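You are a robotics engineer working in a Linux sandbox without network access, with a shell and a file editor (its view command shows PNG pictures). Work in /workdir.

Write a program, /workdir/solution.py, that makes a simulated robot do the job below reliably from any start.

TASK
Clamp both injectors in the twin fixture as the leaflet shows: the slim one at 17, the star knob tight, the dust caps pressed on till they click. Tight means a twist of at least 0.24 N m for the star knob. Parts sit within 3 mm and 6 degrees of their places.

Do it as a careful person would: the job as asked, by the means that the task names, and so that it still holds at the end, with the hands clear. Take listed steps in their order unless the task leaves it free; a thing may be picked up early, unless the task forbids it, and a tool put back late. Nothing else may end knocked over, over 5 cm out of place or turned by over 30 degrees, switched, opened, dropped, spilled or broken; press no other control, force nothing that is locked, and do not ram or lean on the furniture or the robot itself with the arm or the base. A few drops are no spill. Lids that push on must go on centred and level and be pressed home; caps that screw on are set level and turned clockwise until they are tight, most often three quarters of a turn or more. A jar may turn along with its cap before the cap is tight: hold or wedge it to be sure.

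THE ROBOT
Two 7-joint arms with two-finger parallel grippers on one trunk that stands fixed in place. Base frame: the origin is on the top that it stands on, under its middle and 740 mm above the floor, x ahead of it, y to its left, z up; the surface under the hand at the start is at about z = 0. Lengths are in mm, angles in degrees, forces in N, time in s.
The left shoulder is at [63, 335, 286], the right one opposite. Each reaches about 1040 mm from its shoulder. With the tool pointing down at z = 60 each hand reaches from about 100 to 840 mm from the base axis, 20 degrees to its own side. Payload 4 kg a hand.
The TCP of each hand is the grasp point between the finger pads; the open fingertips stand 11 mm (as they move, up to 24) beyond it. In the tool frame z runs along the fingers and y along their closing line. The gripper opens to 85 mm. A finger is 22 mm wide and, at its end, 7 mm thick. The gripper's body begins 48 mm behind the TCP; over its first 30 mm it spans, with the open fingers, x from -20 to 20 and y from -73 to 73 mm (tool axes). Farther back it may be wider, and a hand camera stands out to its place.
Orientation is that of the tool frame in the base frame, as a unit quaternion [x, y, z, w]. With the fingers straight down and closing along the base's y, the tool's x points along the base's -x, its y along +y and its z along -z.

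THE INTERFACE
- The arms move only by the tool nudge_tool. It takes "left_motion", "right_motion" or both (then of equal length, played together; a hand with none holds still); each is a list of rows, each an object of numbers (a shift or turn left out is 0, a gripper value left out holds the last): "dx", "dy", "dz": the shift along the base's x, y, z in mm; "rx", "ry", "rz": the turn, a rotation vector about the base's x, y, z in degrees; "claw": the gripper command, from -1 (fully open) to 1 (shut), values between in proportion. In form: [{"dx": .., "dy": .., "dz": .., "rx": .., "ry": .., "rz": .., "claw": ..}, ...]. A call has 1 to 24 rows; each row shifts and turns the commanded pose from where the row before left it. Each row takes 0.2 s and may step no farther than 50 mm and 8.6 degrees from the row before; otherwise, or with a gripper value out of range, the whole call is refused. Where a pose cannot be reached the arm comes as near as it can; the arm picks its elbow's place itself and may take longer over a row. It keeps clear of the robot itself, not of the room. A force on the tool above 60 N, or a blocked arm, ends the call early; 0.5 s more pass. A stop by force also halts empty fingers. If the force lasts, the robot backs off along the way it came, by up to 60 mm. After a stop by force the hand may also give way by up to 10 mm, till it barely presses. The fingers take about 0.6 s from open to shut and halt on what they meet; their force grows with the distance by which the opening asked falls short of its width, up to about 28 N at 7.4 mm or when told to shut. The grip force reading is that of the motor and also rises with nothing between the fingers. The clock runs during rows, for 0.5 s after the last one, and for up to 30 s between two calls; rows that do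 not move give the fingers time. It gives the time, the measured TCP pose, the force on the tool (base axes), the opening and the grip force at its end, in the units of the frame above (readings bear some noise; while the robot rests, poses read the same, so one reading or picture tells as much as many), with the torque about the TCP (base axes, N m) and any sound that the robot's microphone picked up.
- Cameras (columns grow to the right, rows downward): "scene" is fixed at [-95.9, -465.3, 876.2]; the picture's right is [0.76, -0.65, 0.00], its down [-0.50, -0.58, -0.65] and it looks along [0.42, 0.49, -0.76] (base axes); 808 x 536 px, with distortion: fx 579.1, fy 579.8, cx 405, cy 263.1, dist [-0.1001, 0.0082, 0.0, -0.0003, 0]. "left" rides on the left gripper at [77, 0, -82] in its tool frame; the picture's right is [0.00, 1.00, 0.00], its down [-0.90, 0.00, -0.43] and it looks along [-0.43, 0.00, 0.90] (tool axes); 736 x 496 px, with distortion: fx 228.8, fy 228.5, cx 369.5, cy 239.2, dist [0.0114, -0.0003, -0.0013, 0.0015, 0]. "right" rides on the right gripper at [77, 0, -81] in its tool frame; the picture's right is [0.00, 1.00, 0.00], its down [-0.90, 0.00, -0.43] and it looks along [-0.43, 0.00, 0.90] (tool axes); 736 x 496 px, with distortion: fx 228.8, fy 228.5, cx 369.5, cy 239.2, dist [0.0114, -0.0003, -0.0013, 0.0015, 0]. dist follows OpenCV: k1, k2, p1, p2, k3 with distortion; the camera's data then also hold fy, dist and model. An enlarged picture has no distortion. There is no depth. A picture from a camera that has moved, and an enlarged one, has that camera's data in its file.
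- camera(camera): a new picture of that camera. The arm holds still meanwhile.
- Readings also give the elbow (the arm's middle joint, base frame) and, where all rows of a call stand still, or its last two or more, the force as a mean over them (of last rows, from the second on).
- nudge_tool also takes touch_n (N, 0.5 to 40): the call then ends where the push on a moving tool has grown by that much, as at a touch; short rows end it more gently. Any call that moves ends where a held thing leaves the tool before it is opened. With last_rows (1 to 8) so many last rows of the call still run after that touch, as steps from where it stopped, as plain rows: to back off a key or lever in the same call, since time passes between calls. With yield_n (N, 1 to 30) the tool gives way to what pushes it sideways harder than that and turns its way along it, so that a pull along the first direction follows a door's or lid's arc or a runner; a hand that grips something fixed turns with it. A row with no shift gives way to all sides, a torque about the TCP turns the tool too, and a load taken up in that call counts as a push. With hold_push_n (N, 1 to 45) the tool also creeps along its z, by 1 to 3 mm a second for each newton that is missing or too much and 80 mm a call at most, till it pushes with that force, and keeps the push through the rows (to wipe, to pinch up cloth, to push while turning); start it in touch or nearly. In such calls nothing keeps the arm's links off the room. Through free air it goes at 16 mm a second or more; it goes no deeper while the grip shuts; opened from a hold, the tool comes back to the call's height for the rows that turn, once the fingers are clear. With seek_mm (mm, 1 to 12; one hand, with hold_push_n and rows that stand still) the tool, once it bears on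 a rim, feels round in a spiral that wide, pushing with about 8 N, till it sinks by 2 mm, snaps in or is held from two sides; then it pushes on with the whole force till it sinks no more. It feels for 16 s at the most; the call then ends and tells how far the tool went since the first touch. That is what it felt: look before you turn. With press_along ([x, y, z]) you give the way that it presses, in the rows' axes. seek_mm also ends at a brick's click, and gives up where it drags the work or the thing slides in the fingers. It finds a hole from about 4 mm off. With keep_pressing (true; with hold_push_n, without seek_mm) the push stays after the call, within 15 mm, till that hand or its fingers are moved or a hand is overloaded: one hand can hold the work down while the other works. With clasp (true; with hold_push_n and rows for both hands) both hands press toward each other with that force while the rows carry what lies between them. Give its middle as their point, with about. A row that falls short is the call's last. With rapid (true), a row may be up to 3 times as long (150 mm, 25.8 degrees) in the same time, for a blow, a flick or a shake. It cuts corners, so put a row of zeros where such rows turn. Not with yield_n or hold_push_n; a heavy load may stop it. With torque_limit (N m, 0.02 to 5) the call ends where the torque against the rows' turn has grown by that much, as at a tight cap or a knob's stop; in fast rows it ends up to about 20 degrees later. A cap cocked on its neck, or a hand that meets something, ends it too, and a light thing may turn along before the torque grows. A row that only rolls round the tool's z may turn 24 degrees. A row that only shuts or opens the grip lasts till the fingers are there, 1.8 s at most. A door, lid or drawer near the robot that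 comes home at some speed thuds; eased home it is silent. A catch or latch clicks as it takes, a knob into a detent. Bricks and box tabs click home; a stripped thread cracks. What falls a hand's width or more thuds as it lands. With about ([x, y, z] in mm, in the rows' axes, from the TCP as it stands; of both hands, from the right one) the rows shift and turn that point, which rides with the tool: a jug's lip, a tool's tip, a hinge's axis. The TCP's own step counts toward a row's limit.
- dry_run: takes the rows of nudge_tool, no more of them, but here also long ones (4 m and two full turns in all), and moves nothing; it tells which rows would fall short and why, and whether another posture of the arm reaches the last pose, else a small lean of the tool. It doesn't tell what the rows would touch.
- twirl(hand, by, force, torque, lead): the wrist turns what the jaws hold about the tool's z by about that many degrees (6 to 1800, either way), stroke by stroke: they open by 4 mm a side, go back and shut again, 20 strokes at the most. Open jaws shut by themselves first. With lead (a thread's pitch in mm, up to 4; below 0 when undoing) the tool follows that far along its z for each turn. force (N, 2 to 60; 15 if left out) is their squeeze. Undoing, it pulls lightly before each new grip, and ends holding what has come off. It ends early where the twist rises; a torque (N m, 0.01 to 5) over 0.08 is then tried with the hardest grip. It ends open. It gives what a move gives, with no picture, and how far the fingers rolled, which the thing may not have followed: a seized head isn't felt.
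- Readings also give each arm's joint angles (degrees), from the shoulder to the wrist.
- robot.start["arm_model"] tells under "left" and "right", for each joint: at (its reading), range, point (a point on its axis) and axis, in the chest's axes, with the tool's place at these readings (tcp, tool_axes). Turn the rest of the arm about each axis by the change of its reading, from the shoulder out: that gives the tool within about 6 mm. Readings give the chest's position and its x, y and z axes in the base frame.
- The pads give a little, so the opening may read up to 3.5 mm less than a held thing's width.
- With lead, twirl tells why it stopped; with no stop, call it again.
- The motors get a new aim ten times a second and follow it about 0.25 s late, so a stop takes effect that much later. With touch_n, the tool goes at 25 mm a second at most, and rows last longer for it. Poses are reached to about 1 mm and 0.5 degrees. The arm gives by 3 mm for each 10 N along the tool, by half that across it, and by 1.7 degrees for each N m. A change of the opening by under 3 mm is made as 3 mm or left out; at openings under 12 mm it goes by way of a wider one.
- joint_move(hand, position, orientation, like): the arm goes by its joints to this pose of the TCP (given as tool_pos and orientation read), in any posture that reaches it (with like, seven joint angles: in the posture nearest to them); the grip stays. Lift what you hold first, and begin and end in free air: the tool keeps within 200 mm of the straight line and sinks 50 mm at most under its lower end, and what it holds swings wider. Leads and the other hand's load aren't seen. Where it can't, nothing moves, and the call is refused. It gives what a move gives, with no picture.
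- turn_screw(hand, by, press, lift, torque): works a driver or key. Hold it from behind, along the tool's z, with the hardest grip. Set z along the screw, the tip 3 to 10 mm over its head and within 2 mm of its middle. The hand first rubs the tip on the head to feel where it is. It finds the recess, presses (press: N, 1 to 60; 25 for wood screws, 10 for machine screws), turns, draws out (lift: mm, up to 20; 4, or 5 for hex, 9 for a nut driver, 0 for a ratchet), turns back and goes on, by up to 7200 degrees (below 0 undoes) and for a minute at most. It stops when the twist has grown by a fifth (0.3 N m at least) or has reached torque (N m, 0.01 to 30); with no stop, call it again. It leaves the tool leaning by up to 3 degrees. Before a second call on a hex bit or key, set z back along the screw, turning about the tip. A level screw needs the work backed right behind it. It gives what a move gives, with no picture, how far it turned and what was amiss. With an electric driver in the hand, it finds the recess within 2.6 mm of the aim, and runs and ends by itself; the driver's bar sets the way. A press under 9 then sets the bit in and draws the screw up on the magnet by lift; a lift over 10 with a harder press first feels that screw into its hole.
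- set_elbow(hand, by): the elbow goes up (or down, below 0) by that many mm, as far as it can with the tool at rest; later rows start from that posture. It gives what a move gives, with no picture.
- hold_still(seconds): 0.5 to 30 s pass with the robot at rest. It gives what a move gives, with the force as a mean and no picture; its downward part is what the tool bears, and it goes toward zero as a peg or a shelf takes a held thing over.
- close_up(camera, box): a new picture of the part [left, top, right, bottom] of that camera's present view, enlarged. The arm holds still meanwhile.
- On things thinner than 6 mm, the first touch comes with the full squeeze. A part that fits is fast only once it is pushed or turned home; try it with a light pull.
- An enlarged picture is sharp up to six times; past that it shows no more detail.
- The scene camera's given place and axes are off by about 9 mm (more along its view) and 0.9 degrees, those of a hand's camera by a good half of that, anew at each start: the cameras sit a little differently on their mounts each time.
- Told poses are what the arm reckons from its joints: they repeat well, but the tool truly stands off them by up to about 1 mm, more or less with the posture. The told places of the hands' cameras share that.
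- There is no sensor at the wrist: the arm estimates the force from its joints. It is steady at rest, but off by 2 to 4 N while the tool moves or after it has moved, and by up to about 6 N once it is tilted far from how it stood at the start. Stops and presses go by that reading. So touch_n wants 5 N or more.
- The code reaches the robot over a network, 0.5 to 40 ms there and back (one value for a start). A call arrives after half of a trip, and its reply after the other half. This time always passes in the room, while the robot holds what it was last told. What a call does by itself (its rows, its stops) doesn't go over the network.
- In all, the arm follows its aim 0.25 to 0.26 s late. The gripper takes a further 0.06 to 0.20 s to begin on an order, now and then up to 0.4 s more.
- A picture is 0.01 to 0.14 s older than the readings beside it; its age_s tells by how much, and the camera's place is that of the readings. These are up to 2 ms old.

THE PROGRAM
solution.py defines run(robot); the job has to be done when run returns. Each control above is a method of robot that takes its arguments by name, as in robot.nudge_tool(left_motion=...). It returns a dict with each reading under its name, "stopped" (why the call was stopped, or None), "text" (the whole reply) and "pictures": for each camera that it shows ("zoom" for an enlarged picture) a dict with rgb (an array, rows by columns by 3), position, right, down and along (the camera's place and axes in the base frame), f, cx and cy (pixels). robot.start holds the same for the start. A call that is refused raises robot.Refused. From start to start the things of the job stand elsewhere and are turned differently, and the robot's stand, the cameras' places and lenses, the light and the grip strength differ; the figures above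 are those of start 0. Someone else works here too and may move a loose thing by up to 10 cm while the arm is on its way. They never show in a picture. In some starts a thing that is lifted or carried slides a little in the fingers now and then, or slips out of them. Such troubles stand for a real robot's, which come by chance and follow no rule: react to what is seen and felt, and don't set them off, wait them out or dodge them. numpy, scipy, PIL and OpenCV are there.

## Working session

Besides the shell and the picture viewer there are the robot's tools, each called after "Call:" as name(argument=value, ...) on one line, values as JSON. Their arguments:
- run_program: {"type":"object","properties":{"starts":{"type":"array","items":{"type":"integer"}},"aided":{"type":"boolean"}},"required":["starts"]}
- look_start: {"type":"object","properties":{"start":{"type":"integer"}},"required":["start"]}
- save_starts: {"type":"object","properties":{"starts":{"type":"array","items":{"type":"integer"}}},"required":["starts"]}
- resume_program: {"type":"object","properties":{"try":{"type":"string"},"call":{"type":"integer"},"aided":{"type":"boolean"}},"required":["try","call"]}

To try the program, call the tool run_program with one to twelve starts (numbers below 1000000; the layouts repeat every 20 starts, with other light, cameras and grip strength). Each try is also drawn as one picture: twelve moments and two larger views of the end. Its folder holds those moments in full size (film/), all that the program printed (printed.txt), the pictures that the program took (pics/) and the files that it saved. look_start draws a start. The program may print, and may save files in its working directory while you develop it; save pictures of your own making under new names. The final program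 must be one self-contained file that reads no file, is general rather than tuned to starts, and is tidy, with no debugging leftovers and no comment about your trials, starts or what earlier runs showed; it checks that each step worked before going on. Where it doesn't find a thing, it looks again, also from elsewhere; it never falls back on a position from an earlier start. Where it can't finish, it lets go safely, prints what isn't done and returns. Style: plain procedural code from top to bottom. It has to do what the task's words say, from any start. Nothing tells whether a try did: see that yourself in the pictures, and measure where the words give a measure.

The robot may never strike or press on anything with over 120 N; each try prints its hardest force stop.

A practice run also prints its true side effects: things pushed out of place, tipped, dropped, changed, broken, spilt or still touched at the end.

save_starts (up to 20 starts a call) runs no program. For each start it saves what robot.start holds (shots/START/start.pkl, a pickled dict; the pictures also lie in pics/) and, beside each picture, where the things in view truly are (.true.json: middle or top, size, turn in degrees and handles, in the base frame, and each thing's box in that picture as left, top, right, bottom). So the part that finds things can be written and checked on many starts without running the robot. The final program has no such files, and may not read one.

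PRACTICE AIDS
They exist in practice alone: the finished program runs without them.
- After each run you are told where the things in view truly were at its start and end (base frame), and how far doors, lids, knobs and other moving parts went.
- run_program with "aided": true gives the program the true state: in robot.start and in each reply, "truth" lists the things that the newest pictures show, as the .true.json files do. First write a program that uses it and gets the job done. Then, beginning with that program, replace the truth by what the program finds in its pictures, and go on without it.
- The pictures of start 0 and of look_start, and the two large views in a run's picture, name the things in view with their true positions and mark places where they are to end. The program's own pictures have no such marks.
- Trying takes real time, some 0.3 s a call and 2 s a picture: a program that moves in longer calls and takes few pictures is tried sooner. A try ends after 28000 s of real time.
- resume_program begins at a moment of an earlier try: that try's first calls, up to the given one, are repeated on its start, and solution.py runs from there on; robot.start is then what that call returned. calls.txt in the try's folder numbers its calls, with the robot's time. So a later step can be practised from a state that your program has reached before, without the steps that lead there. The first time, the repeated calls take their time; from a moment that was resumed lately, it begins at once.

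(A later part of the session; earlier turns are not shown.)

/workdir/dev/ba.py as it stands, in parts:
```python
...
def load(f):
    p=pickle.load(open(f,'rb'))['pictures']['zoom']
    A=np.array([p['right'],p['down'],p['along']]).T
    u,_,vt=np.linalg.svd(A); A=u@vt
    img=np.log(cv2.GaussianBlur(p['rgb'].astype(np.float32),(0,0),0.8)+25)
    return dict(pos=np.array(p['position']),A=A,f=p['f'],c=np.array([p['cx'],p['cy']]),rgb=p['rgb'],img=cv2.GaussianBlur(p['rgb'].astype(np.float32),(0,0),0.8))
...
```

```bash
cd /workdir && cat dev/exphead.py | tail -80 && cat dev/ba.py
```

```text
    w=p-309.5*R[:,2]; d=w[:2]-BASE[h]; az=np.degrees(np.arctan2(d[1],d[0]))
    y,pi,ro=Rot.from_matrix(R@DOWN).as_euler('ZYX',degrees=True)
    return np.array([np.hypot(*d),az,p[2],(y-az)%360,pi,ro])
def unpolar(h,c):
    R=ori(c[1]+c[3],c[4],c[5]); a=np.radians(c[1])
    xy=BASE[h]+c[0]*np.array([np.cos(a),np.sin(a)])+309.5*R[:2,2]
    return np.r_[xy,c[2]],R
def to_rows(p0,R0,poses):
    rows=[]
    for p,R in poses:
        rows.append(dict(zip(('dx','dy','dz','rx','ry','rz'),map(float,np.r_[p-p0,Rot.from_matrix(R@R0.T).as_rotvec(degrees=True)])))); p0,R0=p,R
    return rows
def send(h,rows,**kw):
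    while rows:
        part,rows=rows[:24],rows[24:]
        S['r']=r=S['robot'].nudge_tool(**{h+'_motion':part},**kw)
        for w in part:
            S[h][0]=S[h][0]+[w.get(k,0) for k in('dx','dy','dz')]; S[h][1]=Rot.from_rotvec([w.get(k,0) for k in('rx','ry','rz')],degrees=True).as_matrix()@S[h][1]
        if r['stopped'] or np.linalg.norm(S[h][0]-pose(h)[0])>2.5 or 'hold_push_n' in kw:
            S[h]=list(pose(h))
        ex=extra(r)
        if ex: print('   !',[e[:110] for e in ex])
        if r['stopped']: break
    return r
STD=('clock','tool_pos','orientation','contact_force','moment','width','grasp_force','joint angles','elbow','chest','joints allow','mean force','stops so far')
def extra(r):
    return [l for l in r['text'].split('\n') if not any(s in l.split(':')[0] for s in STD)]
def swing(h,p,R):
    a,b=polar(h,*S[h]),polar(h,np.array(p,float),R)
    for n in range(1,200):
        rows=to_rows(*S[h],[unpolar(h,a+(b-a)*k/n) for k in range(1,n+1)])
        if all(math.hypot(w['dx'],w['dy'],w['dz'])<45 and math.hypot(w['rx'],w['ry'],w['rz'])<8.4 for w in rows): break
    return send(h,rows+[{}])
def line(h,p,R=None,step=30,still=1,**kw):
    p0,R0=S[h]; R=R0 if R is None else R; d=np.array(p,float)-p0; rv=Rot.from_matrix(R@R0.T).as_rotvec(degrees=True)
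    n=max(1,int(np.ceil(np.linalg.norm(d)/step)),int(np.ceil(np.linalg.norm(rv)/8)))
    row=dict(zip(('dx','dy','dz','rx','ry','rz'),map(float,np.r_[d,rv]/n)))
    return send(h,[dict(row) for _ in range(n)]+[{}]*still,**kw)
def dz(h,d,**kw): return line(h,S[h][0]+[0,0,d],**kw)
def jaw(h,w): return send(h,[{'claw':float(np.clip(1-w/42.5,-1,1))}])
def natural(h,p,R):
    r,az,z,rel,pi,ro=polar(h,np.array(p,float),R); w=np.array(p)-309.5*R[:,2]; dzz=w[2]-286; d=np.hypot(r,dzz)
    q4=np.degrees(np.arccos(np.clip((d*d-421**2-314**2)/(2*421*314),-1,1))); q2=90-np.degrees(np.arctan2(dzz,r))-np.degrees(np.arccos(np.clip((d*d+421**2-314**2)/(2*421*d),-1,1)))
    s=1 if h=='left' else -1
    return [float(v) for v in (-s*az,q2,0,q4,0,180-q2-q4,s*(180-rel))]
def jmove(h,p,R):
    S['r']=r=S['robot'].joint_move(hand=h,position=[float(v) for v in p],orientation=Rot.from_matrix(R).as_quat().tolist(),like=natural(h,p,R))
    S[h]=[np.array(p,float),R]; print('jm',np.round(natural(h,p,R)),r[h+'_joint angles'],extra(r))
def show(h,tag=''):
    r=S['r']; print(tag,r['clock'],r[h+'_tool_pos'],'err',np.round(pose(h)[0]-S[h][0],1),'F',r[h+'_contact_force'],'M',r[h+'_moment'],'w',r[h+'_width'],r[h+'_grasp_force'],'q',np.round(r[h+'_joint angles']).astype(int).tolist())
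def campose(h):
    p,R=pose(h)
    return p+R@[77,0,-82], R@np.array([[0,1,0],[-.902,0,-.431],[-.431,0,.902]]).T
def zoom(h,P,half,name=None):
    c,A=campose(h); d=A.T@(np.array(P,float)-c)
    k=dict(cx=369.5,cy=239.2,f=228.8)
    u=k['cx']+k['f']*d[0]/d[2]; v=k['cy']+k['f']*d[1]/d[2]
    hw=max(half*k['f']/d[2],41); hh=hw; hw=hw*736/496
    box=[int(max(0,u-hw)),int(max(0,v-hh)),int(min(736,u+hw)),int(min(496,v+hh))]
    q=S['robot'].close_up(camera=h,box=box); q['r']={k:v for k,v in S['r'].items() if k!='pictures'}; q['hand']=h
    if name:
        pickle.dump(q,open(name+'.pkl','wb'))
        Image.fromarray(q['pictures']['zoom']['rgb'][::-1,::-1]).save(name+'.png')
    return q
def tip(w): return 11+13*(np.sqrt(57.1**2-(w/2-4.9)**2)-43)/13.9
F=np.array([334.8,45.05]); H17=F+[0,52]; H21=F-[0,52]
def fetch(h,xy,yaw,ztip,w,name,pitch=0,up=230):
    R=ori(yaw,pitch); T=np.r_[xy,ztip]-R[:,2]*tip(w)
    swing(h,[T[0],T[1],230],R); jaw(h,w+22)
    line(h,T+[0,0,60]); zoom(h,[*xy,ztip],32,name+'_hover')
    line(h,T,step=15); show(h,name+' at')
    jaw(h,0); show(h,' shut'); zoom(h,[*xy,ztip],32,name+'_shut')
    dz(h,20,step=10); line(h,[T[0],T[1],up])
def place(h,xy,yaw,ztip0,ztip1,w,name,pitch=0,n=8,up=230,side=None):
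    R=ori(yaw,pitch); T=np.r_[xy,ztip0]-R[:,2]*tip(w)
    swing(h,[T[0],T[1],max(up,T[2]+20)],R); line(h,T+[0,0,10]); zoom(h,[*xy,ztip0-5],45,name+'_over')
    if side: zoom(side,[*xy,ztip0-40],90,name+'_side')
    line(h,T,step=5); show(h,name+' over')
    dz(h,ztip1-ztip0,step=3,touch_n=n); show(h,' in'); print('   tip z',pose(h)[0][2]-tip(w)*R[2,2]*-1)
    jaw(h,w+10); line(h,[T[0],T[1],S[h][0][2]+50]); zoom(h,[*xy,ztip1],35,name+'_done'); line(h,[T[0],T[1],max(up,S[h][0][2])])
import pickle, numpy as np, cv2, sys, re
from scipy.spatial.transform import Rotation as Rot
from scipy.optimize import least_squares
def load(f):
    p=pickle.load(open(f,'rb'))['pictures']['zoom']
    A=np.array([p['right'],p['down'],p['along']]).T
    u,_,vt=np.linalg.svd(A); A=u@vt
    img=np.log(cv2.GaussianBlur(p['rgb'].astype(np.float32),(0,0),0.8)+25)
    return dict(pos=np.array(p['position']),A=A,f=p['f'],c=np.array([p['cx'],p['cy']]),rgb=p['rgb'],img=cv2.GaussianBlur(p['rgb'].astype(np.float32),(0,0),0.8))
def cam(v,X):
    return v['pos']+v['A']@X[:3], v['A']@Rot.from_rotvec(X[3:6],degrees=True).as_matrix()
def proj(v,c,A,P,fs=0):
    d=(P-c)@A
    return d[:,:2]/d[:,2:]*v['f']*(1+fs)+v['c']
def search(v,uv,n,R):
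    s=np.arange(-R-1,R+1.01,0.5); t=np.stack([-n[:,1],n[:,0]],1)
    prof=0
    for k in (-2,-1,0,1,2):
        q=uv[:,None]+n[:,None]*s[None,:,None]+t[:,None]*k
        prof=prof+cv2.remap(v['img'],q[...,0].astype(np.float32),q[...,1].astype(np.float32),cv2.INTER_LINEAR,borderMode=cv2.BORDER_REPLICATE)/5
    g=np.linalg.norm(prof[:,2:]-prof[:,:-2],axis=2)
    s=s[1:-1]
    i=np.argmax((g*np.exp(-.5*(s/R)**2))[:,1:-1],1)+1; r=np.arange(len(i))
    a,b,c=g[r,i-1],g[r,i],g[r,i+1]
    off=s[i]+np.clip(0.25*(a-c)/np.minimum(a-2*b+c,-1e-6),-.5,.5)
    H,W=v['img'].shape[:2]
    ok=(b>=a)&(b>=c)&(b>3)&(uv[:,0]>R)&(uv[:,0]<W-R)&(uv[:,1]>R)&(uv[:,1]<H-R)
    return uv+n*off[:,None],ok
names=['fx','fy','yaw','z0','bl','bw','bh','pl','pw','ph','hs','hr','sr','sh','fs','ch']
x0=dict(fx=337,fy=42,yaw=89.5,z0=0,bl=82,bw=28,bh=58,pl=109,pw=50,ph=8,hs=52,hr=17.6,sr=5,sh=147,fs=0,ch=0.8)
def model(d,c,lab=None):
    a=np.radians(d['yaw']); M=np.array([[np.cos(a),-np.sin(a),0],[np.sin(a),np.cos(a),0],[0,0,1]]); o=np.array([d['fx'],d['fy'],d['z0']])
    cl=M.T@(c-o); P=[];T=[];L=[]
    for ax in (0,1):
        for sg in (-1,1):
            for nm,h1,h2,z in (('blk',(d['bl'],d['bw'])[ax],(d['bw'],d['bl'])[ax],d['bh']),('pl',(d['pl'],d['pw'])[ax],(d['pw'],d['pl'])[ax],d['ph'])):
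                n=40 if ax else 16
                p=np.zeros((n,3)); p[:,1-ax]=np.linspace(-1,1,n)*(h2-4); t=np.zeros((n,3)); t[:,1-ax]=1
                if nm=='pl':
                    if sg*cl[ax]>h1: z=d['ch']; nm='plb'
                    else: z=z-d['ch']
                p[:,ax]=sg*h1; p[:,2]=z
                P.append(p);T.append(t);L+=[nm]*n
    th=np.linspace(0,2*np.pi,48,endpoint=False)
    for sg in (-1,1):
        P.append(np.stack([sg*d['hs']+d['hr']*np.cos(th),d['hr']*np.sin(th),0*th+d['bh']],1));T.append(np.stack([-np.sin(th),np.cos(th),0*th],1));L+=['hole']*48
    b=np.arctan2(cl[1],cl[0]); dd=np.arccos(min(1,d['sr']/np.hypot(*cl[:2])))
    for sg in (-1,1):
        z=np.linspace(75,128,16); P.append(np.stack([0*z+d['sr']*np.cos(b+sg*dd),0*z+d['sr']*np.sin(b+sg*dd),z],1)); T.append(np.tile([0,0,1.],(16,1)));L+=['stud']*16
    th=b+np.pi+np.linspace(-1.1,1.1,12)
    P.append(np.stack([4.2*np.cos(th),4.2*np.sin(th),0*th+d['sh']],1));T.append(np.stack([-np.sin(th),np.cos(th),0*th],1));L+=['top']*12
    P=np.concatenate(P);T=np.concatenate(T)
    # hidden by the block
    with np.errstate(all='ignore'):
        r=cl-P; lo=(np.array([-d['bl']-1.5,-d['bw']-1.5,0])-P)/r; hi=(np.array([d['bl']+1.5,d['bw']+1.5,d['bh']])-P)/r
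    t0=np.minimum(lo,hi).max(1); t1=np.maximum(lo,hi).min(1)
    vis=~((t1>np.maximum(t0,0.01))&(P[:,2]<20))
    return P@M.T+o,T@M.T,vis,np.array(L)
if __name__=='__main__':
    V=[load(f'runs/005_start0/cal{k:02d}.pkl') for k in range(15)]
    nv=len(V)
    x=np.r_[[x0[n] for n in names],np.zeros(6),np.zeros(6*nv)].astype(float); xi=x.copy()
    sig=np.r_[[50,50,10,3,2,2,3,2,2,.01,2,2,1,5,.01,.01],[5]*3,[1]*3,np.tile([.3]*3+[.05]*3,nv)]
    def camk(x,k):
        c,A=cam(V[k],x[16:22]); e=x[22+6*k:28+6*k]
        return c+e[:3],Rot.from_rotvec(e[3:],degrees=True).as_matrix()@A
    for R in (25,18,12,8,5,3,2,2):
        obs=[]
        d=dict(zip(names,x))
        for k,v in enumerate(V):
            c,A=camk(x,k); P,T,vis,L=model(d,c); uv=proj(v,c,A,P,d['fs']); t=proj(v,c,A,P+.1*T,d['fs'])-uv; t/=np.linalg.norm(t,axis=1)[:,None]
            n=np.stack([t[:,1],-t[:,0]],1); q,ok=search(v,uv,n,R); obs.append((q,n,ok&vis,c,L))
        def res(x):
            d=dict(zip(names,x)); o=[]
            for k,(v,(q,n,ok,c0,L)) in enumerate(zip(V,obs)):
                c,A=camk(x,k); P=model(d,c0)[0]; o.append(((proj(v,c,A,P,d['fs'])-q)*n).sum(1)[ok])
            return np.concatenate(o)
        free=np.ones(len(x),bool)
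        if R>12: free[4:16]=False
        for it in range(3):
            r=res(x); J=np.zeros((len(r),len(x)))
            for j in np.where(free)[0]:
                y=x.copy(); y[j]+=1e-4; J[:,j]=(res(y)-r)/1e-4
            w=1/(1+(r/max(R/4,.5))**2)/max(R/4,.5)**2/8
            H=J.T@(J*w[:,None])+np.diag(1/sig**2); x=x-np.linalg.solve(H,J.T@(w*r)+(x-xi)/sig**2)
        print(R,len(r),np.median(abs(r)).round(2),dict(zip(names,x.round(3).tolist())),x[16:22].round(2))
    print(np.sqrt(np.diag(np.linalg.inv(H)))[:22].round(3))
    print(x[22:].reshape(-1,6).round(2))
    L=np.concatenate([o[4][o[2]] for o in obs])
    for l in set(L): print(l,np.median(r[L==l]).round(2),np.median(abs(r[L==l])).round(2))
    ims=[]
    for k in (0,6,10,14):
        v=V[k]; im=cv2.resize(v['rgb'],None,fx=1,fy=1); im=(255*(im/255)**.6).astype(np.uint8); c,A=camk(x,k); P,T,vis,L=model(dict(zip(names,x)),c)
        for u in proj(v,c,A,P,x[14])[vis]: cv2.circle(im,(int(u[0]*16),int(u[1]*16)),12,(255,0,255),-1,cv2.LINE_AA,4)
        ims.append(im[:480,:,::-1])
    cv2.imwrite('pics/m1.png',np.vstack([np.hstack(ims[:2]),np.hstack(ims[2:])]))
    lines=[l for l in open('runs/005_start0/printed.txt') if ' F [' in l]
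    for l,v in zip(lines,V):
        a,b=[np.array(eval(m)) for m in re.findall(r'\[.*?\]',l)[:2]]; R=Rot.from_quat(b).as_matrix()
        print((R.T@(v['pos']-a)).round(2),(R.T@v['A'][:,2]).round(4))
```

Call:
run_program(starts=[30,31,32,33,34,35,36,37,38,39], aided=true)

```text
start 30: the program ran to its end; ended at 30 s after 14 calls; force stops 0; side effects: none; picture: runs/013_start30/film.png
truly, at the start (base frame, mm): spray chamber middle [126.0, -95.0, 30.0], turned -83.0 degrees; nozzle seat ring middle [414.0, 81.0, 5.0], turned -178.0 degrees; narrow clamping sleeve middle [145.0, -39.0, 16.0], turned 161.0 degrees; slim injector middle [289.0, 278.0, 64.0], turned -64.0 degrees; spray chamber middle [355.0, 143.0, 30.0], turned -98.0 degrees; nozzle seat ring middle [262.0, 90.0, 5.0], turned 164.0 degrees; wide clamping sleeve middle [227.0, -94.0, 16.0], turned 48.0 degrees; thick injector middle [318.0, 217.0, 64.0], turned -64.0 degrees; clamp bridge middle [465.0, -291.0, 18.0], turned -109.0 degrees; clamp washer middle [236.0, -205.0, 14.0], turned -61.0 degrees; inlet dust cap middle [308.0, -367.0, 8.0], turned 121.0 degrees; inlet dust cap middle [375.0, -344.0, 8.0], turned 100.0 degrees; star knob middle [319.0, -251.0, 15.0], turned -49.0 degrees; injector fixture leaflet middle [572.0, 41.0, 133.0], turned -89.0 degrees; clamp rest middle [465.0, -291.0, 7.0], turned -109.0 degrees; drive pin middle [425.0, -597.0, 26.0], turned -90.0 degrees
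truly, at the end (base frame, mm): spray chamber middle [126.0, -95.0, 30.0], turned -83.0 degrees; nozzle seat ring middle [414.0, 81.0, 5.0], turned -178.0 degrees; narrow clamping sleeve middle [145.0, -39.0, 16.0], turned 161.0 degrees; slim injector middle [289.0, 278.0, 64.0], turned -64.0 degrees; spray chamber middle [355.0, 143.0, 30.0], turned -98.0 degrees; nozzle seat ring middle [262.0, 90.0, 5.0], turned 164.0 degrees; wide clamping sleeve middle [227.0, -94.0, 16.0], turned 48.0 degrees; thick injector middle [318.0, 217.0, 64.0], turned -64.0 degrees; clamp bridge middle [465.0, -291.0, 18.0], turned -109.0 degrees; clamp washer middle [236.0, -205.0, 14.0], turned -61.0 degrees; inlet dust cap middle [308.0, -367.0, 8.0], turned 121.0 degrees; inlet dust cap middle [375.0, -344.0, 8.0], turned 100.0 degrees; star knob middle [319.0, -251.0, 15.0], turned -49.0 degrees; injector fixture leaflet middle [572.0, 41.0, 133.0], turned -89.0 degrees; washer perch middle [236.0, -205.0, 6.0], turned -61.0 degrees; clamp rest middle [465.0, -291.0, 7.0], turned -109.0 degrees
30.4 42.54607367515564

start 31: the program ran to its end; ended at 28 s after 14 calls; force stops 0; side effects: none; picture: runs/013_start31/film.png
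truly, at the start (base frame, mm): spray chamber middle [480.0, 318.0, 30.0], turned -67.0 degrees; nozzle seat ring middle [394.0, 617.0, 5.0], turned 38.0 degrees; narrow clamping sleeve middle [145.0, -10.0, 16.0], turned 174.0 degrees; slim injector middle [403.0, 478.0, 64.0], turned -87.0 degrees; spray chamber middle [158.0, 291.0, 30.0], turned -169.0 degrees; nozzle seat ring middle [548.0, 466.0, 5.0], turned 39.0 degrees; wide clamping sleeve middle [484.0, 104.0, 16.0], turned 162.0 degrees; thick injector middle [407.0, 410.0, 64.0], turned -87.0 degrees; clamp bridge middle [449.0, -102.0, 18.0], turned -91.0 degrees; clamp washer middle [442.0, 27.0, 14.0], turned -95.0 degrees; inlet dust cap middle [194.0, -198.0, 8.0], turned 49.0 degrees; inlet dust cap middle [208.0, -158.0, 8.0], turned 6.0 degrees; star knob middle [199.0, -17.0, 15.0], turned 6.0 degrees; washer perch middle [442.0, 27.0, 6.0], turned -95.0 degrees; injector rack middle [405.0, 442.0, 26.0], turned -87.0 degrees; clamp rest middle [449.0, -102.0, 7.0], turned -91.0 degrees
truly, at the end (base frame, mm): spray chamber middle [480.0, 318.0, 30.0], turned -67.0 degrees; nozzle seat ring middle [394.0, 617.0, 5.0], turned 38.0 degrees; narrow clamping sleeve middle [145.0, -10.0, 16.0], turned 174.0 degrees; slim injector middle [403.0, 478.0, 64.0], turned -87.0 degrees; spray chamber middle [158.0, 291.0, 30.0], turned -169.0 degrees; nozzle seat ring middle [548.0, 466.0, 5.0], turned 39.0 degrees; wide clamping sleeve middle [484.0, 104.0, 16.0], turned 162.0 degrees; thick injector middle [407.0, 410.0, 64.0], turned -87.0 degrees; clamp bridge middle [449.0, -102.0, 18.0], turned -91.0 degrees; clamp washer middle [442.0, 27.0, 14.0], turned -95.0 degrees; inlet dust cap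 middle [194.0, -198.0, 8.0], turned 49.0 degrees; inlet dust cap middle [208.0, -158.0, 8.0], turned 6.0 degrees; star knob middle [199.0, -17.0, 15.0], turned 6.0 degrees; clamp rest middle [449.0, -102.0, 7.0], turned -91.0 degrees; washer perch middle [442.0, 27.0, 6.0], turned -95.0 degrees; drive pin middle [425.0, -397.0, 26.0], turned -90.0 degrees
27.7 40.68874740600586

start 32: the program ran to its end; ended at 31 s after 14 calls; force stops 0; side effects: none; picture: runs/013_start32/film.png
truly, at the start (base frame, mm): spray chamber middle [315.0, 184.0, 30.0], turned -144.0 degrees; nozzle seat ring middle [283.0, 343.0, 5.0], turned -11.0 degrees; narrow clamping sleeve middle [403.0, 27.0, 16.0], turned 35.0 degrees; slim injector middle [399.0, 286.0, 64.0], turned -88.0 degrees; spray chamber middle [115.0, 131.0, 30.0], turned 47.0 degrees; nozzle seat ring middle [198.0, 37.0, 5.0], turned -157.0 degrees; wide clamping sleeve middle [194.0, -329.0, 16.0], turned -52.0 degrees; thick injector middle [401.0, 218.0, 64.0], turned -88.0 degrees; clamp bridge middle [469.0, -300.0, 18.0], turned -83.0 degrees; clamp washer middle [377.0, -154.0, 14.0], turned -88.0 degrees; inlet dust cap middle [219.0, -400.0, 8.0], turned -27.0 degrees; inlet dust cap middle [282.0, -444.0, 8.0], turned -61.0 degrees; star knob middle [190.0, -217.0, 15.0], turned -72.0 degrees; injector fixture leaflet middle [591.0, 73.0, 133.0], turned -82.0 degrees; injector rack middle [400.0, 251.0, 26.0], turned -88.0 degrees; clamp rest middle [469.0, -300.0, 7.0], turned -83.0 degrees
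truly, at the end (base frame, mm): spray chamber middle [315.0, 184.0, 30.0], turned -144.0 degrees; nozzle seat ring middle [283.0, 343.0, 5.0], turned -11.0 degrees; narrow clamping sleeve middle [403.0, 27.0, 16.0], turned 35.0 degrees; slim injector middle [399.0, 286.0, 64.0], turned -88.0 degrees; spray chamber middle [115.0, 131.0, 30.0], turned 47.0 degrees; nozzle seat ring middle [198.0, 37.0, 5.0], turned -157.0 degrees; wide clamping sleeve middle [194.0, -329.0, 16.0], turned -52.0 degrees; thick injector middle [401.0, 218.0, 64.0], turned -88.0 degrees; clamp bridge middle [469.0, -300.0, 18.0], turned -83.0 degrees; clamp washer middle [377.0, -154.0, 14.0], turned -88.0 degrees; inlet dust cap middle [219.0, -400.0, 8.0], turned -27.0 degrees; inlet dust cap middle [282.0, -444.0, 8.0], turned -61.0 degrees; star knob middle [190.0, -217.0, 15.0], turned -72.0 degrees; washer perch middle [377.0, -154.0, 6.0], turned -88.0 degrees; injector fixture leaflet middle [591.0, 73.0, 133.0], turned -82.0 degrees; clamp rest middle [469.0, -300.0, 7.0], turned -83.0 degrees
31.4 43.76826095581055

start 33: the program ran to its end; ended at 27 s after 14 calls; force stops 0; side effects: none; picture: runs/013_start33/film.png
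truly, at the start (base frame, mm): spray chamber middle [460.0, 103.0, 30.0], turned -118.0 degrees; nozzle seat ring middle [199.0, 258.0, 5.0], turned 1.0 degrees; narrow clamping sleeve middle [321.0, 292.0, 16.0], turned -176.0 degrees; slim injector middle [444.0, 367.0, 64.0], turned -76.0 degrees; spray chamber middle [465.0, 172.0, 30.0], turned 55.0 degrees; nozzle seat ring middle [221.0, 406.0, 5.0], turned -62.0 degrees; wide clamping sleeve middle [213.0, 69.0, 16.0], turned 103.0 degrees; thick injector middle [460.0, 301.0, 64.0], turned -76.0 degrees; clamp bridge middle [429.0, -141.0, 18.0], turned -85.0 degrees; clamp washer middle [325.0, -30.0, 14.0], turned -60.0 degrees; inlet dust cap middle [149.0, -189.0, 8.0], turned 53.0 degrees; inlet dust cap middle [251.0, -159.0, 8.0], turned -160.0 degrees; star knob middle [222.0, -25.0, 15.0], turned -92.0 degrees; washer perch middle [325.0, -30.0, 6.0], turned -60.0 degrees; clamp rest middle [429.0, -141.0, 7.0], turned -85.0 degrees; injector rack middle [452.0, 333.0, 26.0], turned -76.0 degrees
truly, at the end (base frame, mm): spray chamber middle [460.0, 103.0, 30.0], turned -118.0 degrees; nozzle seat ring middle [199.0, 258.0, 5.0], turned 1.0 degrees; narrow clamping sleeve middle [321.0, 292.0, 16.0], turned -176.0 degrees; slim injector middle [444.0, 367.0, 64.0], turned -76.0 degrees; spray chamber middle [465.0, 172.0, 30.0], turned 55.0 degrees; nozzle seat ring middle [221.0, 406.0, 5.0], turned -62.0 degrees; wide clamping sleeve middle [213.0, 69.0, 16.0], turned 103.0 degrees; thick injector middle [460.0, 301.0, 64.0], turned -76.0 degrees; clamp bridge middle [429.0, -141.0, 18.0], turned -85.0 degrees; clamp washer middle [325.0, -30.0, 14.0], turned -60.0 degrees; inlet dust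 cap middle [149.0, -189.0, 8.0], turned 53.0 degrees; inlet dust cap middle [251.0, -159.0, 8.0], turned -160.0 degrees; star knob middle [222.0, -25.0, 15.0], turned -92.0 degrees; clamp rest middle [429.0, -141.0, 7.0], turned -85.0 degrees; washer perch middle [325.0, -30.0, 6.0], turned -60.0 degrees; injector fixture leaflet middle [612.0, 158.0, 133.0], turned -93.0 degrees
26.6 50.17752957344055

start 34: the program ran to its end; ended at 30 s after 14 calls; force stops 0; side effects: none; picture: runs/013_start34/film.png
truly, at the start (base frame, mm): spray chamber middle [289.0, 474.0, 30.0], turned 7.0 degrees; nozzle seat ring middle [279.0, 284.0, 5.0], turned -164.0 degrees; narrow clamping sleeve middle [185.0, 11.0, 16.0], turned 39.0 degrees; slim injector middle [346.0, 318.0, 64.0], turned -61.0 degrees; spray chamber middle [473.0, 70.0, 30.0], turned -67.0 degrees; nozzle seat ring middle [452.0, 123.0, 5.0], turned -175.0 degrees; wide clamping sleeve middle [159.0, -164.0, 16.0], turned 141.0 degrees; thick injector middle [380.0, 259.0, 64.0], turned -61.0 degrees; clamp bridge middle [474.0, -139.0, 18.0], turned -88.0 degrees; clamp washer middle [260.0, -128.0, 14.0], turned -109.0 degrees; inlet dust cap middle [232.0, -343.0, 8.0], turned 37.0 degrees; inlet dust cap middle [385.0, -280.0, 8.0], turned -42.0 degrees; star knob middle [361.0, -210.0, 15.0], turned 146.0 degrees; injector fixture leaflet middle [629.0, 45.0, 133.0], turned -90.0 degrees; injector rack middle [364.0, 287.0, 26.0], turned -61.0 degrees; clamp rest middle [474.0, -139.0, 7.0], turned -88.0 degrees
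truly, at the end (base frame, mm): spray chamber middle [289.0, 474.0, 30.0], turned 7.0 degrees; nozzle seat ring middle [279.0, 284.0, 5.0], turned -164.0 degrees; narrow clamping sleeve middle [185.0, 11.0, 16.0], turned 39.0 degrees; slim injector middle [346.0, 318.0, 64.0], turned -61.0 degrees; spray chamber middle [473.0, 70.0, 30.0], turned -67.0 degrees; nozzle seat ring middle [452.0, 123.0, 5.0], turned -175.0 degrees; wide clamping sleeve middle [159.0, -164.0, 16.0], turned 141.0 degrees; thick injector middle [380.0, 259.0, 64.0], turned -61.0 degrees; clamp bridge middle [474.0, -139.0, 18.0], turned -88.0 degrees; clamp washer middle [260.0, -128.0, 14.0], turned -109.0 degrees; inlet dust cap middle [232.0, -343.0, 8.0], turned 37.0 degrees; inlet dust cap middle [385.0, -280.0, 8.0], turned -42.0 degrees; star knob middle [361.0, -210.0, 15.0], turned 146.0 degrees; clamp rest middle [474.0, -139.0, 7.0], turned -88.0 degrees; washer perch middle [260.0, -128.0, 6.0], turned -109.0 degrees; injector fixture leaflet middle [629.0, 45.0, 133.0], turned -90.0 degrees
29.7 52.683170557022095

start 35: the program ran to its end; ended at 30 s after 14 calls; force stops 0; side effects: none; picture: runs/013_start35/film.png
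truly, at the start (base frame, mm): spray chamber middle [357.0, -30.0, 30.0], turned -65.0 degrees; nozzle seat ring middle [211.0, 256.0, 5.0], turned 30.0 degrees; narrow clamping sleeve middle [137.0, 158.0, 16.0], turned 14.0 degrees; slim injector middle [323.0, 265.0, 64.0], turned -65.0 degrees; spray chamber middle [187.0, 517.0, 30.0], turned -39.0 degrees; nozzle seat ring middle [175.0, 383.0, 5.0], turned -54.0 degrees; wide clamping sleeve middle [182.0, -371.0, 16.0], turned 8.0 degrees; thick injector middle [352.0, 203.0, 64.0], turned -65.0 degrees; clamp bridge middle [380.0, -187.0, 18.0], turned -86.0 degrees; clamp washer middle [132.0, -21.0, 14.0], turned -88.0 degrees; inlet dust cap middle [160.0, -166.0, 8.0], turned 154.0 degrees; inlet dust cap middle [114.0, -106.0, 8.0], turned 132.0 degrees; star knob middle [211.0, -213.0, 15.0], turned -66.0 degrees; injector fixture leaflet middle [520.0, 167.0, 133.0], turned -88.0 degrees; injector rack middle [338.0, 233.0, 26.0], turned -65.0 degrees; clamp rest middle [380.0, -187.0, 7.0], turned -86.0 degrees
truly, at the end (base frame, mm): spray chamber middle [357.0, -30.0, 30.0], turned -65.0 degrees; nozzle seat ring middle [211.0, 256.0, 5.0], turned 30.0 degrees; narrow clamping sleeve middle [137.0, 158.0, 16.0], turned 14.0 degrees; slim injector middle [323.0, 265.0, 64.0], turned -65.0 degrees; spray chamber middle [187.0, 517.0, 30.0], turned -39.0 degrees; nozzle seat ring middle [175.0, 383.0, 5.0], turned -54.0 degrees; wide clamping sleeve middle [182.0, -371.0, 16.0], turned 8.0 degrees; thick injector middle [352.0, 203.0, 64.0], turned -65.0 degrees; clamp bridge middle [380.0, -187.0, 18.0], turned -86.0 degrees; clamp washer middle [132.0, -21.0, 14.0], turned -88.0 degrees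; inlet dust cap middle [160.0, -166.0, 8.0], turned 154.0 degrees; inlet dust cap middle [114.0, -106.0, 8.0], turned 132.0 degrees; star knob middle [211.0, -213.0, 15.0], turned -66.0 degrees; clamp rest middle [380.0, -187.0, 7.0], turned -86.0 degrees; injector fixture leaflet middle [520.0, 167.0, 133.0], turned -88.0 degrees; washer perch middle [132.0, -21.0, 6.0], turned -88.0 degrees
29.8 53.507121086120605

start 36: the program ran to its end; ended at 29 s after 14 calls; force stops 0; side effects: none; picture: runs/013_start36/film.png
truly, at the start (base frame, mm): spray chamber middle [326.0, 28.0, 30.0], turned -163.0 degrees; nozzle seat ring middle [-10.0, 256.0, 5.0], turned 115.0 degrees; narrow clamping sleeve middle [374.0, 144.0, 16.0], turned -133.0 degrees; slim injector middle [228.0, 360.0, 64.0], turned -79.0 degrees; spray chamber middle [359.0, 267.0, 30.0], turned -152.0 degrees; nozzle seat ring middle [224.0, 515.0, 5.0], turned 137.0 degrees; wide clamping sleeve middle [328.0, -66.0, 16.0], turned -90.0 degrees; thick injector middle [241.0, 293.0, 64.0], turned -79.0 degrees; clamp bridge middle [389.0, -182.0, 18.0], turned -93.0 degrees; clamp washer middle [155.0, -49.0, 14.0], turned -68.0 degrees; inlet dust cap middle [54.0, -228.0, 8.0], turned 137.0 degrees; inlet dust cap middle [287.0, -288.0, 8.0], turned -107.0 degrees; star knob middle [196.0, -241.0, 15.0], turned -30.0 degrees; clamp rest middle [389.0, -182.0, 7.0], turned -93.0 degrees; injector fixture leaflet middle [528.0, 126.0, 133.0], turned -91.0 degrees; washer perch middle [155.0, -49.0, 6.0], turned -68.0 degrees
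truly, at the end (base frame, mm): spray chamber middle [326.0, 28.0, 30.0], turned -163.0 degrees; nozzle seat ring middle [-10.0, 256.0, 5.0], turned 115.0 degrees; narrow clamping sleeve middle [374.0, 144.0, 16.0], turned -133.0 degrees; slim injector middle [228.0, 360.0, 64.0], turned -79.0 degrees; spray chamber middle [359.0, 267.0, 30.0], turned -152.0 degrees; nozzle seat ring middle [224.0, 515.0, 5.0], turned 137.0 degrees; wide clamping sleeve middle [328.0, -66.0, 16.0], turned -90.0 degrees; thick injector middle [241.0, 293.0, 64.0], turned -79.0 degrees; clamp bridge middle [389.0, -182.0, 18.0], turned -93.0 degrees; clamp washer middle [155.0, -49.0, 14.0], turned -68.0 degrees; inlet dust cap middle [54.0, -228.0, 8.0], turned 137.0 degrees; inlet dust cap middle [287.0, -288.0, 8.0], turned -107.0 degrees; star knob middle [196.0, -241.0, 15.0], turned -30.0 degrees; clamp rest middle [389.0, -182.0, 7.0], turned -93.0 degrees; injector fixture leaflet middle [528.0, 126.0, 133.0], turned -91.0 degrees; washer perch middle [155.0, -49.0, 6.0], turned -68.0 degrees
29.1 40.45212984085083

start 37: the program ran to its end; ended at 29 s after 14 calls; force stops 0; side effects: none; picture: runs/013_start37/film.png
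truly, at the start (base frame, mm): spray chamber middle [371.0, 244.0, 30.0], turned 94.0 degrees; nozzle seat ring middle [222.0, 325.0, 5.0], turned 9.0 degrees; narrow clamping sleeve middle [183.0, -140.0, 16.0], turned 143.0 degrees; slim injector middle [478.0, 314.0, 64.0], turned -113.0 degrees; spray chamber middle [205.0, 39.0, 30.0], turned 30.0 degrees; nozzle seat ring middle [321.0, 418.0, 5.0], turned -15.0 degrees; wide clamping sleeve middle [323.0, -306.0, 16.0], turned 73.0 degrees; thick injector middle [451.0, 252.0, 64.0], turned -113.0 degrees; clamp bridge middle [437.0, -35.0, 18.0], turned -82.0 degrees; clamp washer middle [250.0, -69.0, 14.0], turned -113.0 degrees; inlet dust cap middle [248.0, -178.0, 8.0], turned -7.0 degrees; inlet dust cap middle [453.0, -178.0, 8.0], turned -27.0 degrees; star knob middle [389.0, -157.0, 15.0], turned -38.0 degrees; washer perch middle [250.0, -69.0, 6.0], turned -113.0 degrees; clamp rest middle [437.0, -35.0, 7.0], turned -82.0 degrees; injector rack middle [464.0, 282.0, 26.0], turned -113.0 degrees
truly, at the end (base frame, mm): spray chamber middle [371.0, 244.0, 30.0], turned 94.0 degrees; nozzle seat ring middle [222.0, 325.0, 5.0], turned 9.0 degrees; narrow clamping sleeve middle [183.0, -140.0, 16.0], turned 143.0 degrees; slim injector middle [478.0, 314.0, 64.0], turned -113.0 degrees; spray chamber middle [205.0, 39.0, 30.0], turned 30.0 degrees; nozzle seat ring middle [321.0, 418.0, 5.0], turned -15.0 degrees; wide clamping sleeve middle [323.0, -306.0, 16.0], turned 73.0 degrees; thick injector middle [451.0, 252.0, 64.0], turned -113.0 degrees; clamp bridge middle [437.0, -35.0, 18.0], turned -82.0 degrees; clamp washer middle [250.0, -69.0, 14.0], turned -113.0 degrees; inlet dust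 cap middle [248.0, -178.0, 8.0], turned -7.0 degrees; inlet dust cap middle [453.0, -178.0, 8.0], turned -27.0 degrees; star knob middle [389.0, -157.0, 15.0], turned -38.0 degrees; clamp rest middle [437.0, -35.0, 7.0], turned -82.0 degrees; washer perch middle [250.0, -69.0, 6.0], turned -113.0 degrees; injector fixture leaflet middle [629.0, 95.0, 133.0], turned -90.0 degrees
29.4 40.16214156150818

start 38: the program ran to its end; ended at 29 s after 14 calls; force stops 0; side effects: none; picture: runs/013_start38/film.png
truly, at the start (base frame, mm): spray chamber middle [257.0, 340.0, 30.0], turned 75.0 degrees; nozzle seat ring middle [388.0, 197.0, 5.0], turned -97.0 degrees; narrow clamping sleeve middle [316.0, 200.0, 16.0], turned -43.0 degrees; slim injector middle [366.0, 341.0, 64.0], turned -88.0 degrees; spray chamber middle [428.0, 457.0, 30.0], turned 87.0 degrees; nozzle seat ring middle [230.0, 242.0, 5.0], turned 62.0 degrees; wide clamping sleeve middle [441.0, -49.0, 16.0], turned -117.0 degrees; thick injector middle [369.0, 273.0, 64.0], turned -88.0 degrees; clamp bridge middle [479.0, -193.0, 18.0], turned -90.0 degrees; clamp washer middle [225.0, -71.0, 14.0], turned -123.0 degrees; inlet dust cap middle [112.0, -255.0, 8.0], turned -162.0 degrees; inlet dust cap middle [308.0, -161.0, 8.0], turned -152.0 degrees; star knob middle [297.0, -217.0, 15.0], turned -21.0 degrees; injector rack middle [368.0, 306.0, 26.0], turned -88.0 degrees; washer perch middle [225.0, -71.0, 6.0], turned -123.0 degrees; clamp rest middle [479.0, -193.0, 7.0], turned -90.0 degrees
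truly, at the end (base frame, mm): spray chamber middle [257.0, 340.0, 30.0], turned 75.0 degrees; nozzle seat ring middle [388.0, 197.0, 5.0], turned -97.0 degrees; narrow clamping sleeve middle [316.0, 200.0, 16.0], turned -43.0 degrees; slim injector middle [366.0, 341.0, 64.0], turned -88.0 degrees; spray chamber middle [428.0, 457.0, 30.0], turned 87.0 degrees; nozzle seat ring middle [230.0, 242.0, 5.0], turned 62.0 degrees; wide clamping sleeve middle [441.0, -49.0, 16.0], turned -117.0 degrees; thick injector middle [369.0, 273.0, 64.0], turned -88.0 degrees; clamp bridge middle [479.0, -193.0, 18.0], turned -90.0 degrees; clamp washer middle [225.0, -71.0, 14.0], turned -123.0 degrees; inlet dust cap middle [112.0, -255.0, 8.0], turned -162.0 degrees; inlet dust cap middle [308.0, -161.0, 8.0], turned -152.0 degrees; star knob middle [297.0, -217.0, 15.0], turned -21.0 degrees; clamp rest middle [479.0, -193.0, 7.0], turned -90.0 degrees; washer perch middle [225.0, -71.0, 6.0], turned -123.0 degrees; injector fixture leaflet middle [593.0, 129.0, 133.0], turned -90.0 degrees
29.2 52.84848165512085

start 39: the program ran to its end; ended at 30 s after 14 calls; force stops 0; side effects: none; picture: runs/013_start39/film.png
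truly, at the start (base frame, mm): spray chamber middle [435.0, 183.0, 30.0], turned -55.0 degrees; nozzle seat ring middle [233.0, 142.0, 5.0], turned 89.0 degrees; narrow clamping sleeve middle [163.0, -96.0, 16.0], turned -88.0 degrees; slim injector middle [388.0, 366.0, 64.0], turned -78.0 degrees; spray chamber middle [287.0, 435.0, 30.0], turned -157.0 degrees; nozzle seat ring middle [161.0, 233.0, 5.0], turned -47.0 degrees; wide clamping sleeve middle [115.0, -163.0, 16.0], turned -153.0 degrees; thick injector middle [402.0, 300.0, 64.0], turned -78.0 degrees; clamp bridge middle [463.0, -190.0, 18.0], turned -98.0 degrees; clamp washer middle [358.0, -69.0, 14.0], turned -110.0 degrees; inlet dust cap middle [90.0, -251.0, 8.0], turned -20.0 degrees; inlet dust cap middle [386.0, -210.0, 8.0], turned -105.0 degrees; star knob middle [306.0, -148.0, 15.0], turned -169.0 degrees; washer perch middle [358.0, -69.0, 6.0], turned -110.0 degrees; clamp rest middle [463.0, -190.0, 7.0], turned -98.0 degrees; injector rack middle [396.0, 332.0, 26.0], turned -78.0 degrees
truly, at the end (base frame, mm): spray chamber middle [435.0, 183.0, 30.0], turned -55.0 degrees; nozzle seat ring middle [233.0, 142.0, 5.0], turned 89.0 degrees; narrow clamping sleeve middle [163.0, -96.0, 16.0], turned -88.0 degrees; slim injector middle [388.0, 366.0, 64.0], turned -78.0 degrees; spray chamber middle [287.0, 435.0, 30.0], turned -157.0 degrees; nozzle seat ring middle [161.0, 233.0, 5.0], turned -47.0 degrees; wide clamping sleeve middle [115.0, -163.0, 16.0], turned -153.0 degrees; thick injector middle [402.0, 300.0, 64.0], turned -78.0 degrees; clamp bridge middle [463.0, -190.0, 18.0], turned -98.0 degrees; clamp washer middle [358.0, -69.0, 14.0], turned -110.0 degrees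; inlet dust cap middle [90.0, -251.0, 8.0], turned -20.0 degrees; inlet dust cap middle [386.0, -210.0, 8.0], turned -105.0 degrees; star knob middle [306.0, -148.0, 15.0], turned -169.0 degrees; washer perch middle [358.0, -69.0, 6.0], turned -110.0 degrees; clamp rest middle [463.0, -190.0, 7.0], turned -98.0 degrees; injector fixture leaflet middle [628.0, 132.0, 133.0], turned -90.0 degrees
29.7 41.4528923034668
```

```bash
cd /workdir && cat > dev/sview.py <<'E'
import pickle,sys,numpy as np,cv2,glob
n=sys.argv[1]
d=glob.glob(f'runs/01[23]_start{n}')[0]
ims=[]
for k in range(7):
    q=pickle.load(open(f'{d}/s{k}.pkl','rb')); im=q['pictures']['zoom']['rgb'][::-1,::-1,::-1]
    ims.append(np.ascontiguousarray(im))
ims.append(0*ims[0])
cv2.imwrite('pics/m1.png',np.vstack([np.hstack(ims[i:i+2]) for i in (0,2,4,6)]))
E
python3 dev/sview.py 21
```

```text
(no output)
```

View /workdir/pics/m1.png

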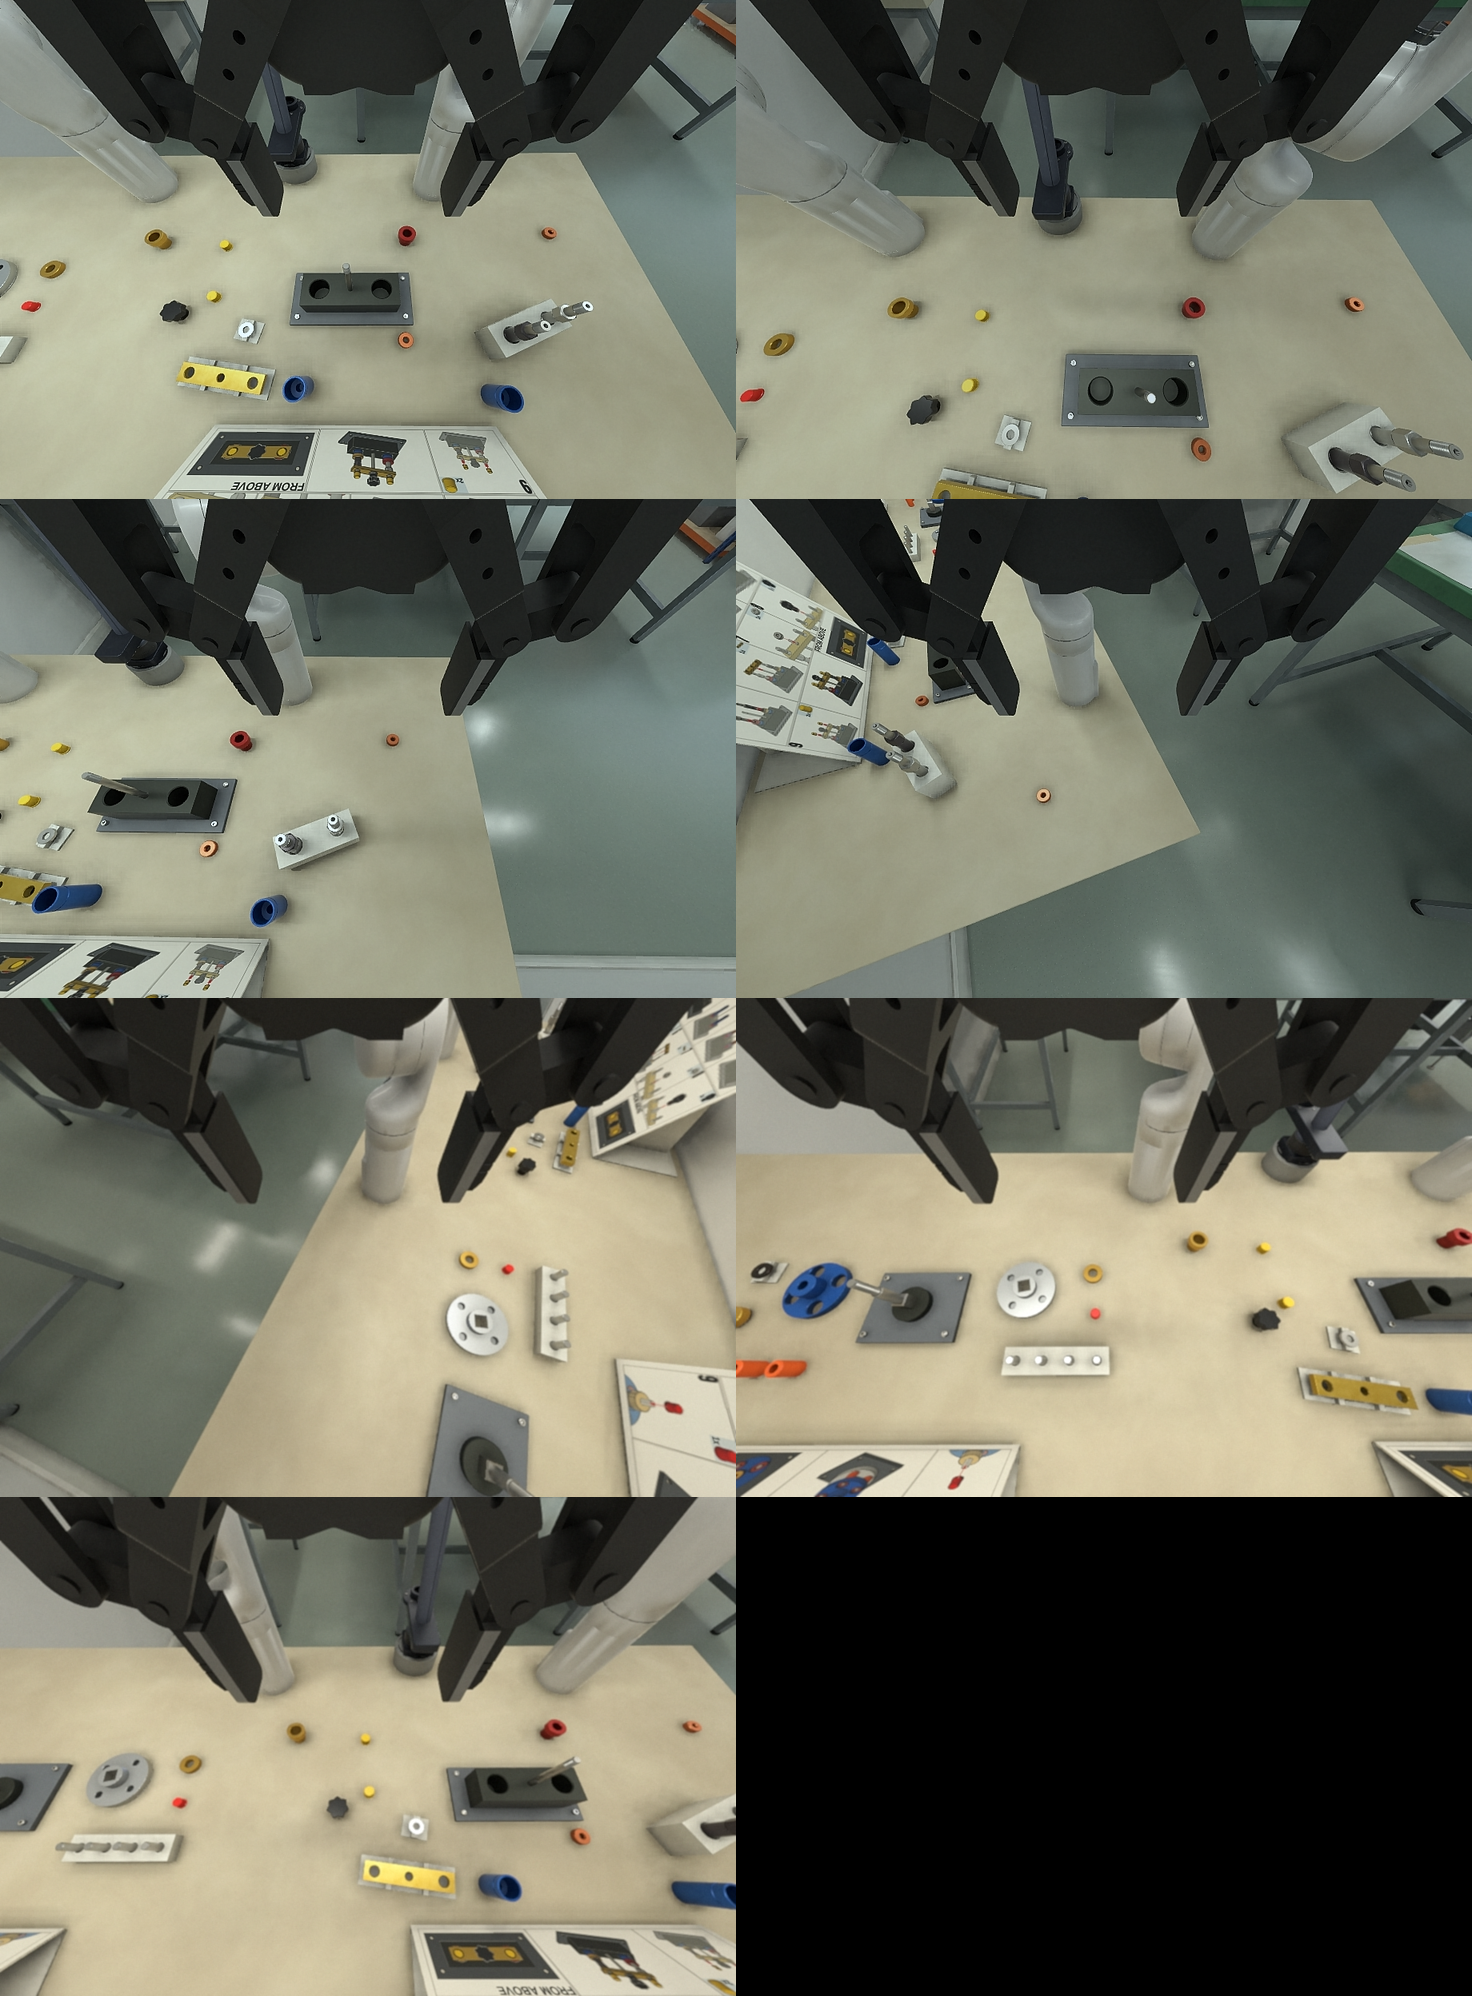

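```bash
cd /workdir && cat > dev/sview.py <<'E'
import pickle,sys,numpy as np,cv2,glob
k=sys.argv[1]
ims=[]
for n in range(20,40):
    d=glob.glob(f'runs/01[23]_start{n}')[0]
    q=pickle.load(open(f'{d}/s{k}.pkl','rb')); im=q['pictures']['zoom']['rgb'][::-1,::-1,::-1][130:]
    im=cv2.resize(np.ascontiguousarray(im),None,fx=.68,fy=.68,interpolation=cv2.INTER_AREA); cv2.putText(im,str(n),(5,25),0,.8,(0,255,0),2)
    ims.append(im)
cv2.imwrite('pics/m1.png',np.vstack([np.hstack(ims[i:i+4]) for i in range(0,20,4)]))
E
python3 dev/sview.py 0; cp pics/m1.png pics/m2.png; python3 dev/sview.py 5
```

```text
(no output)
```

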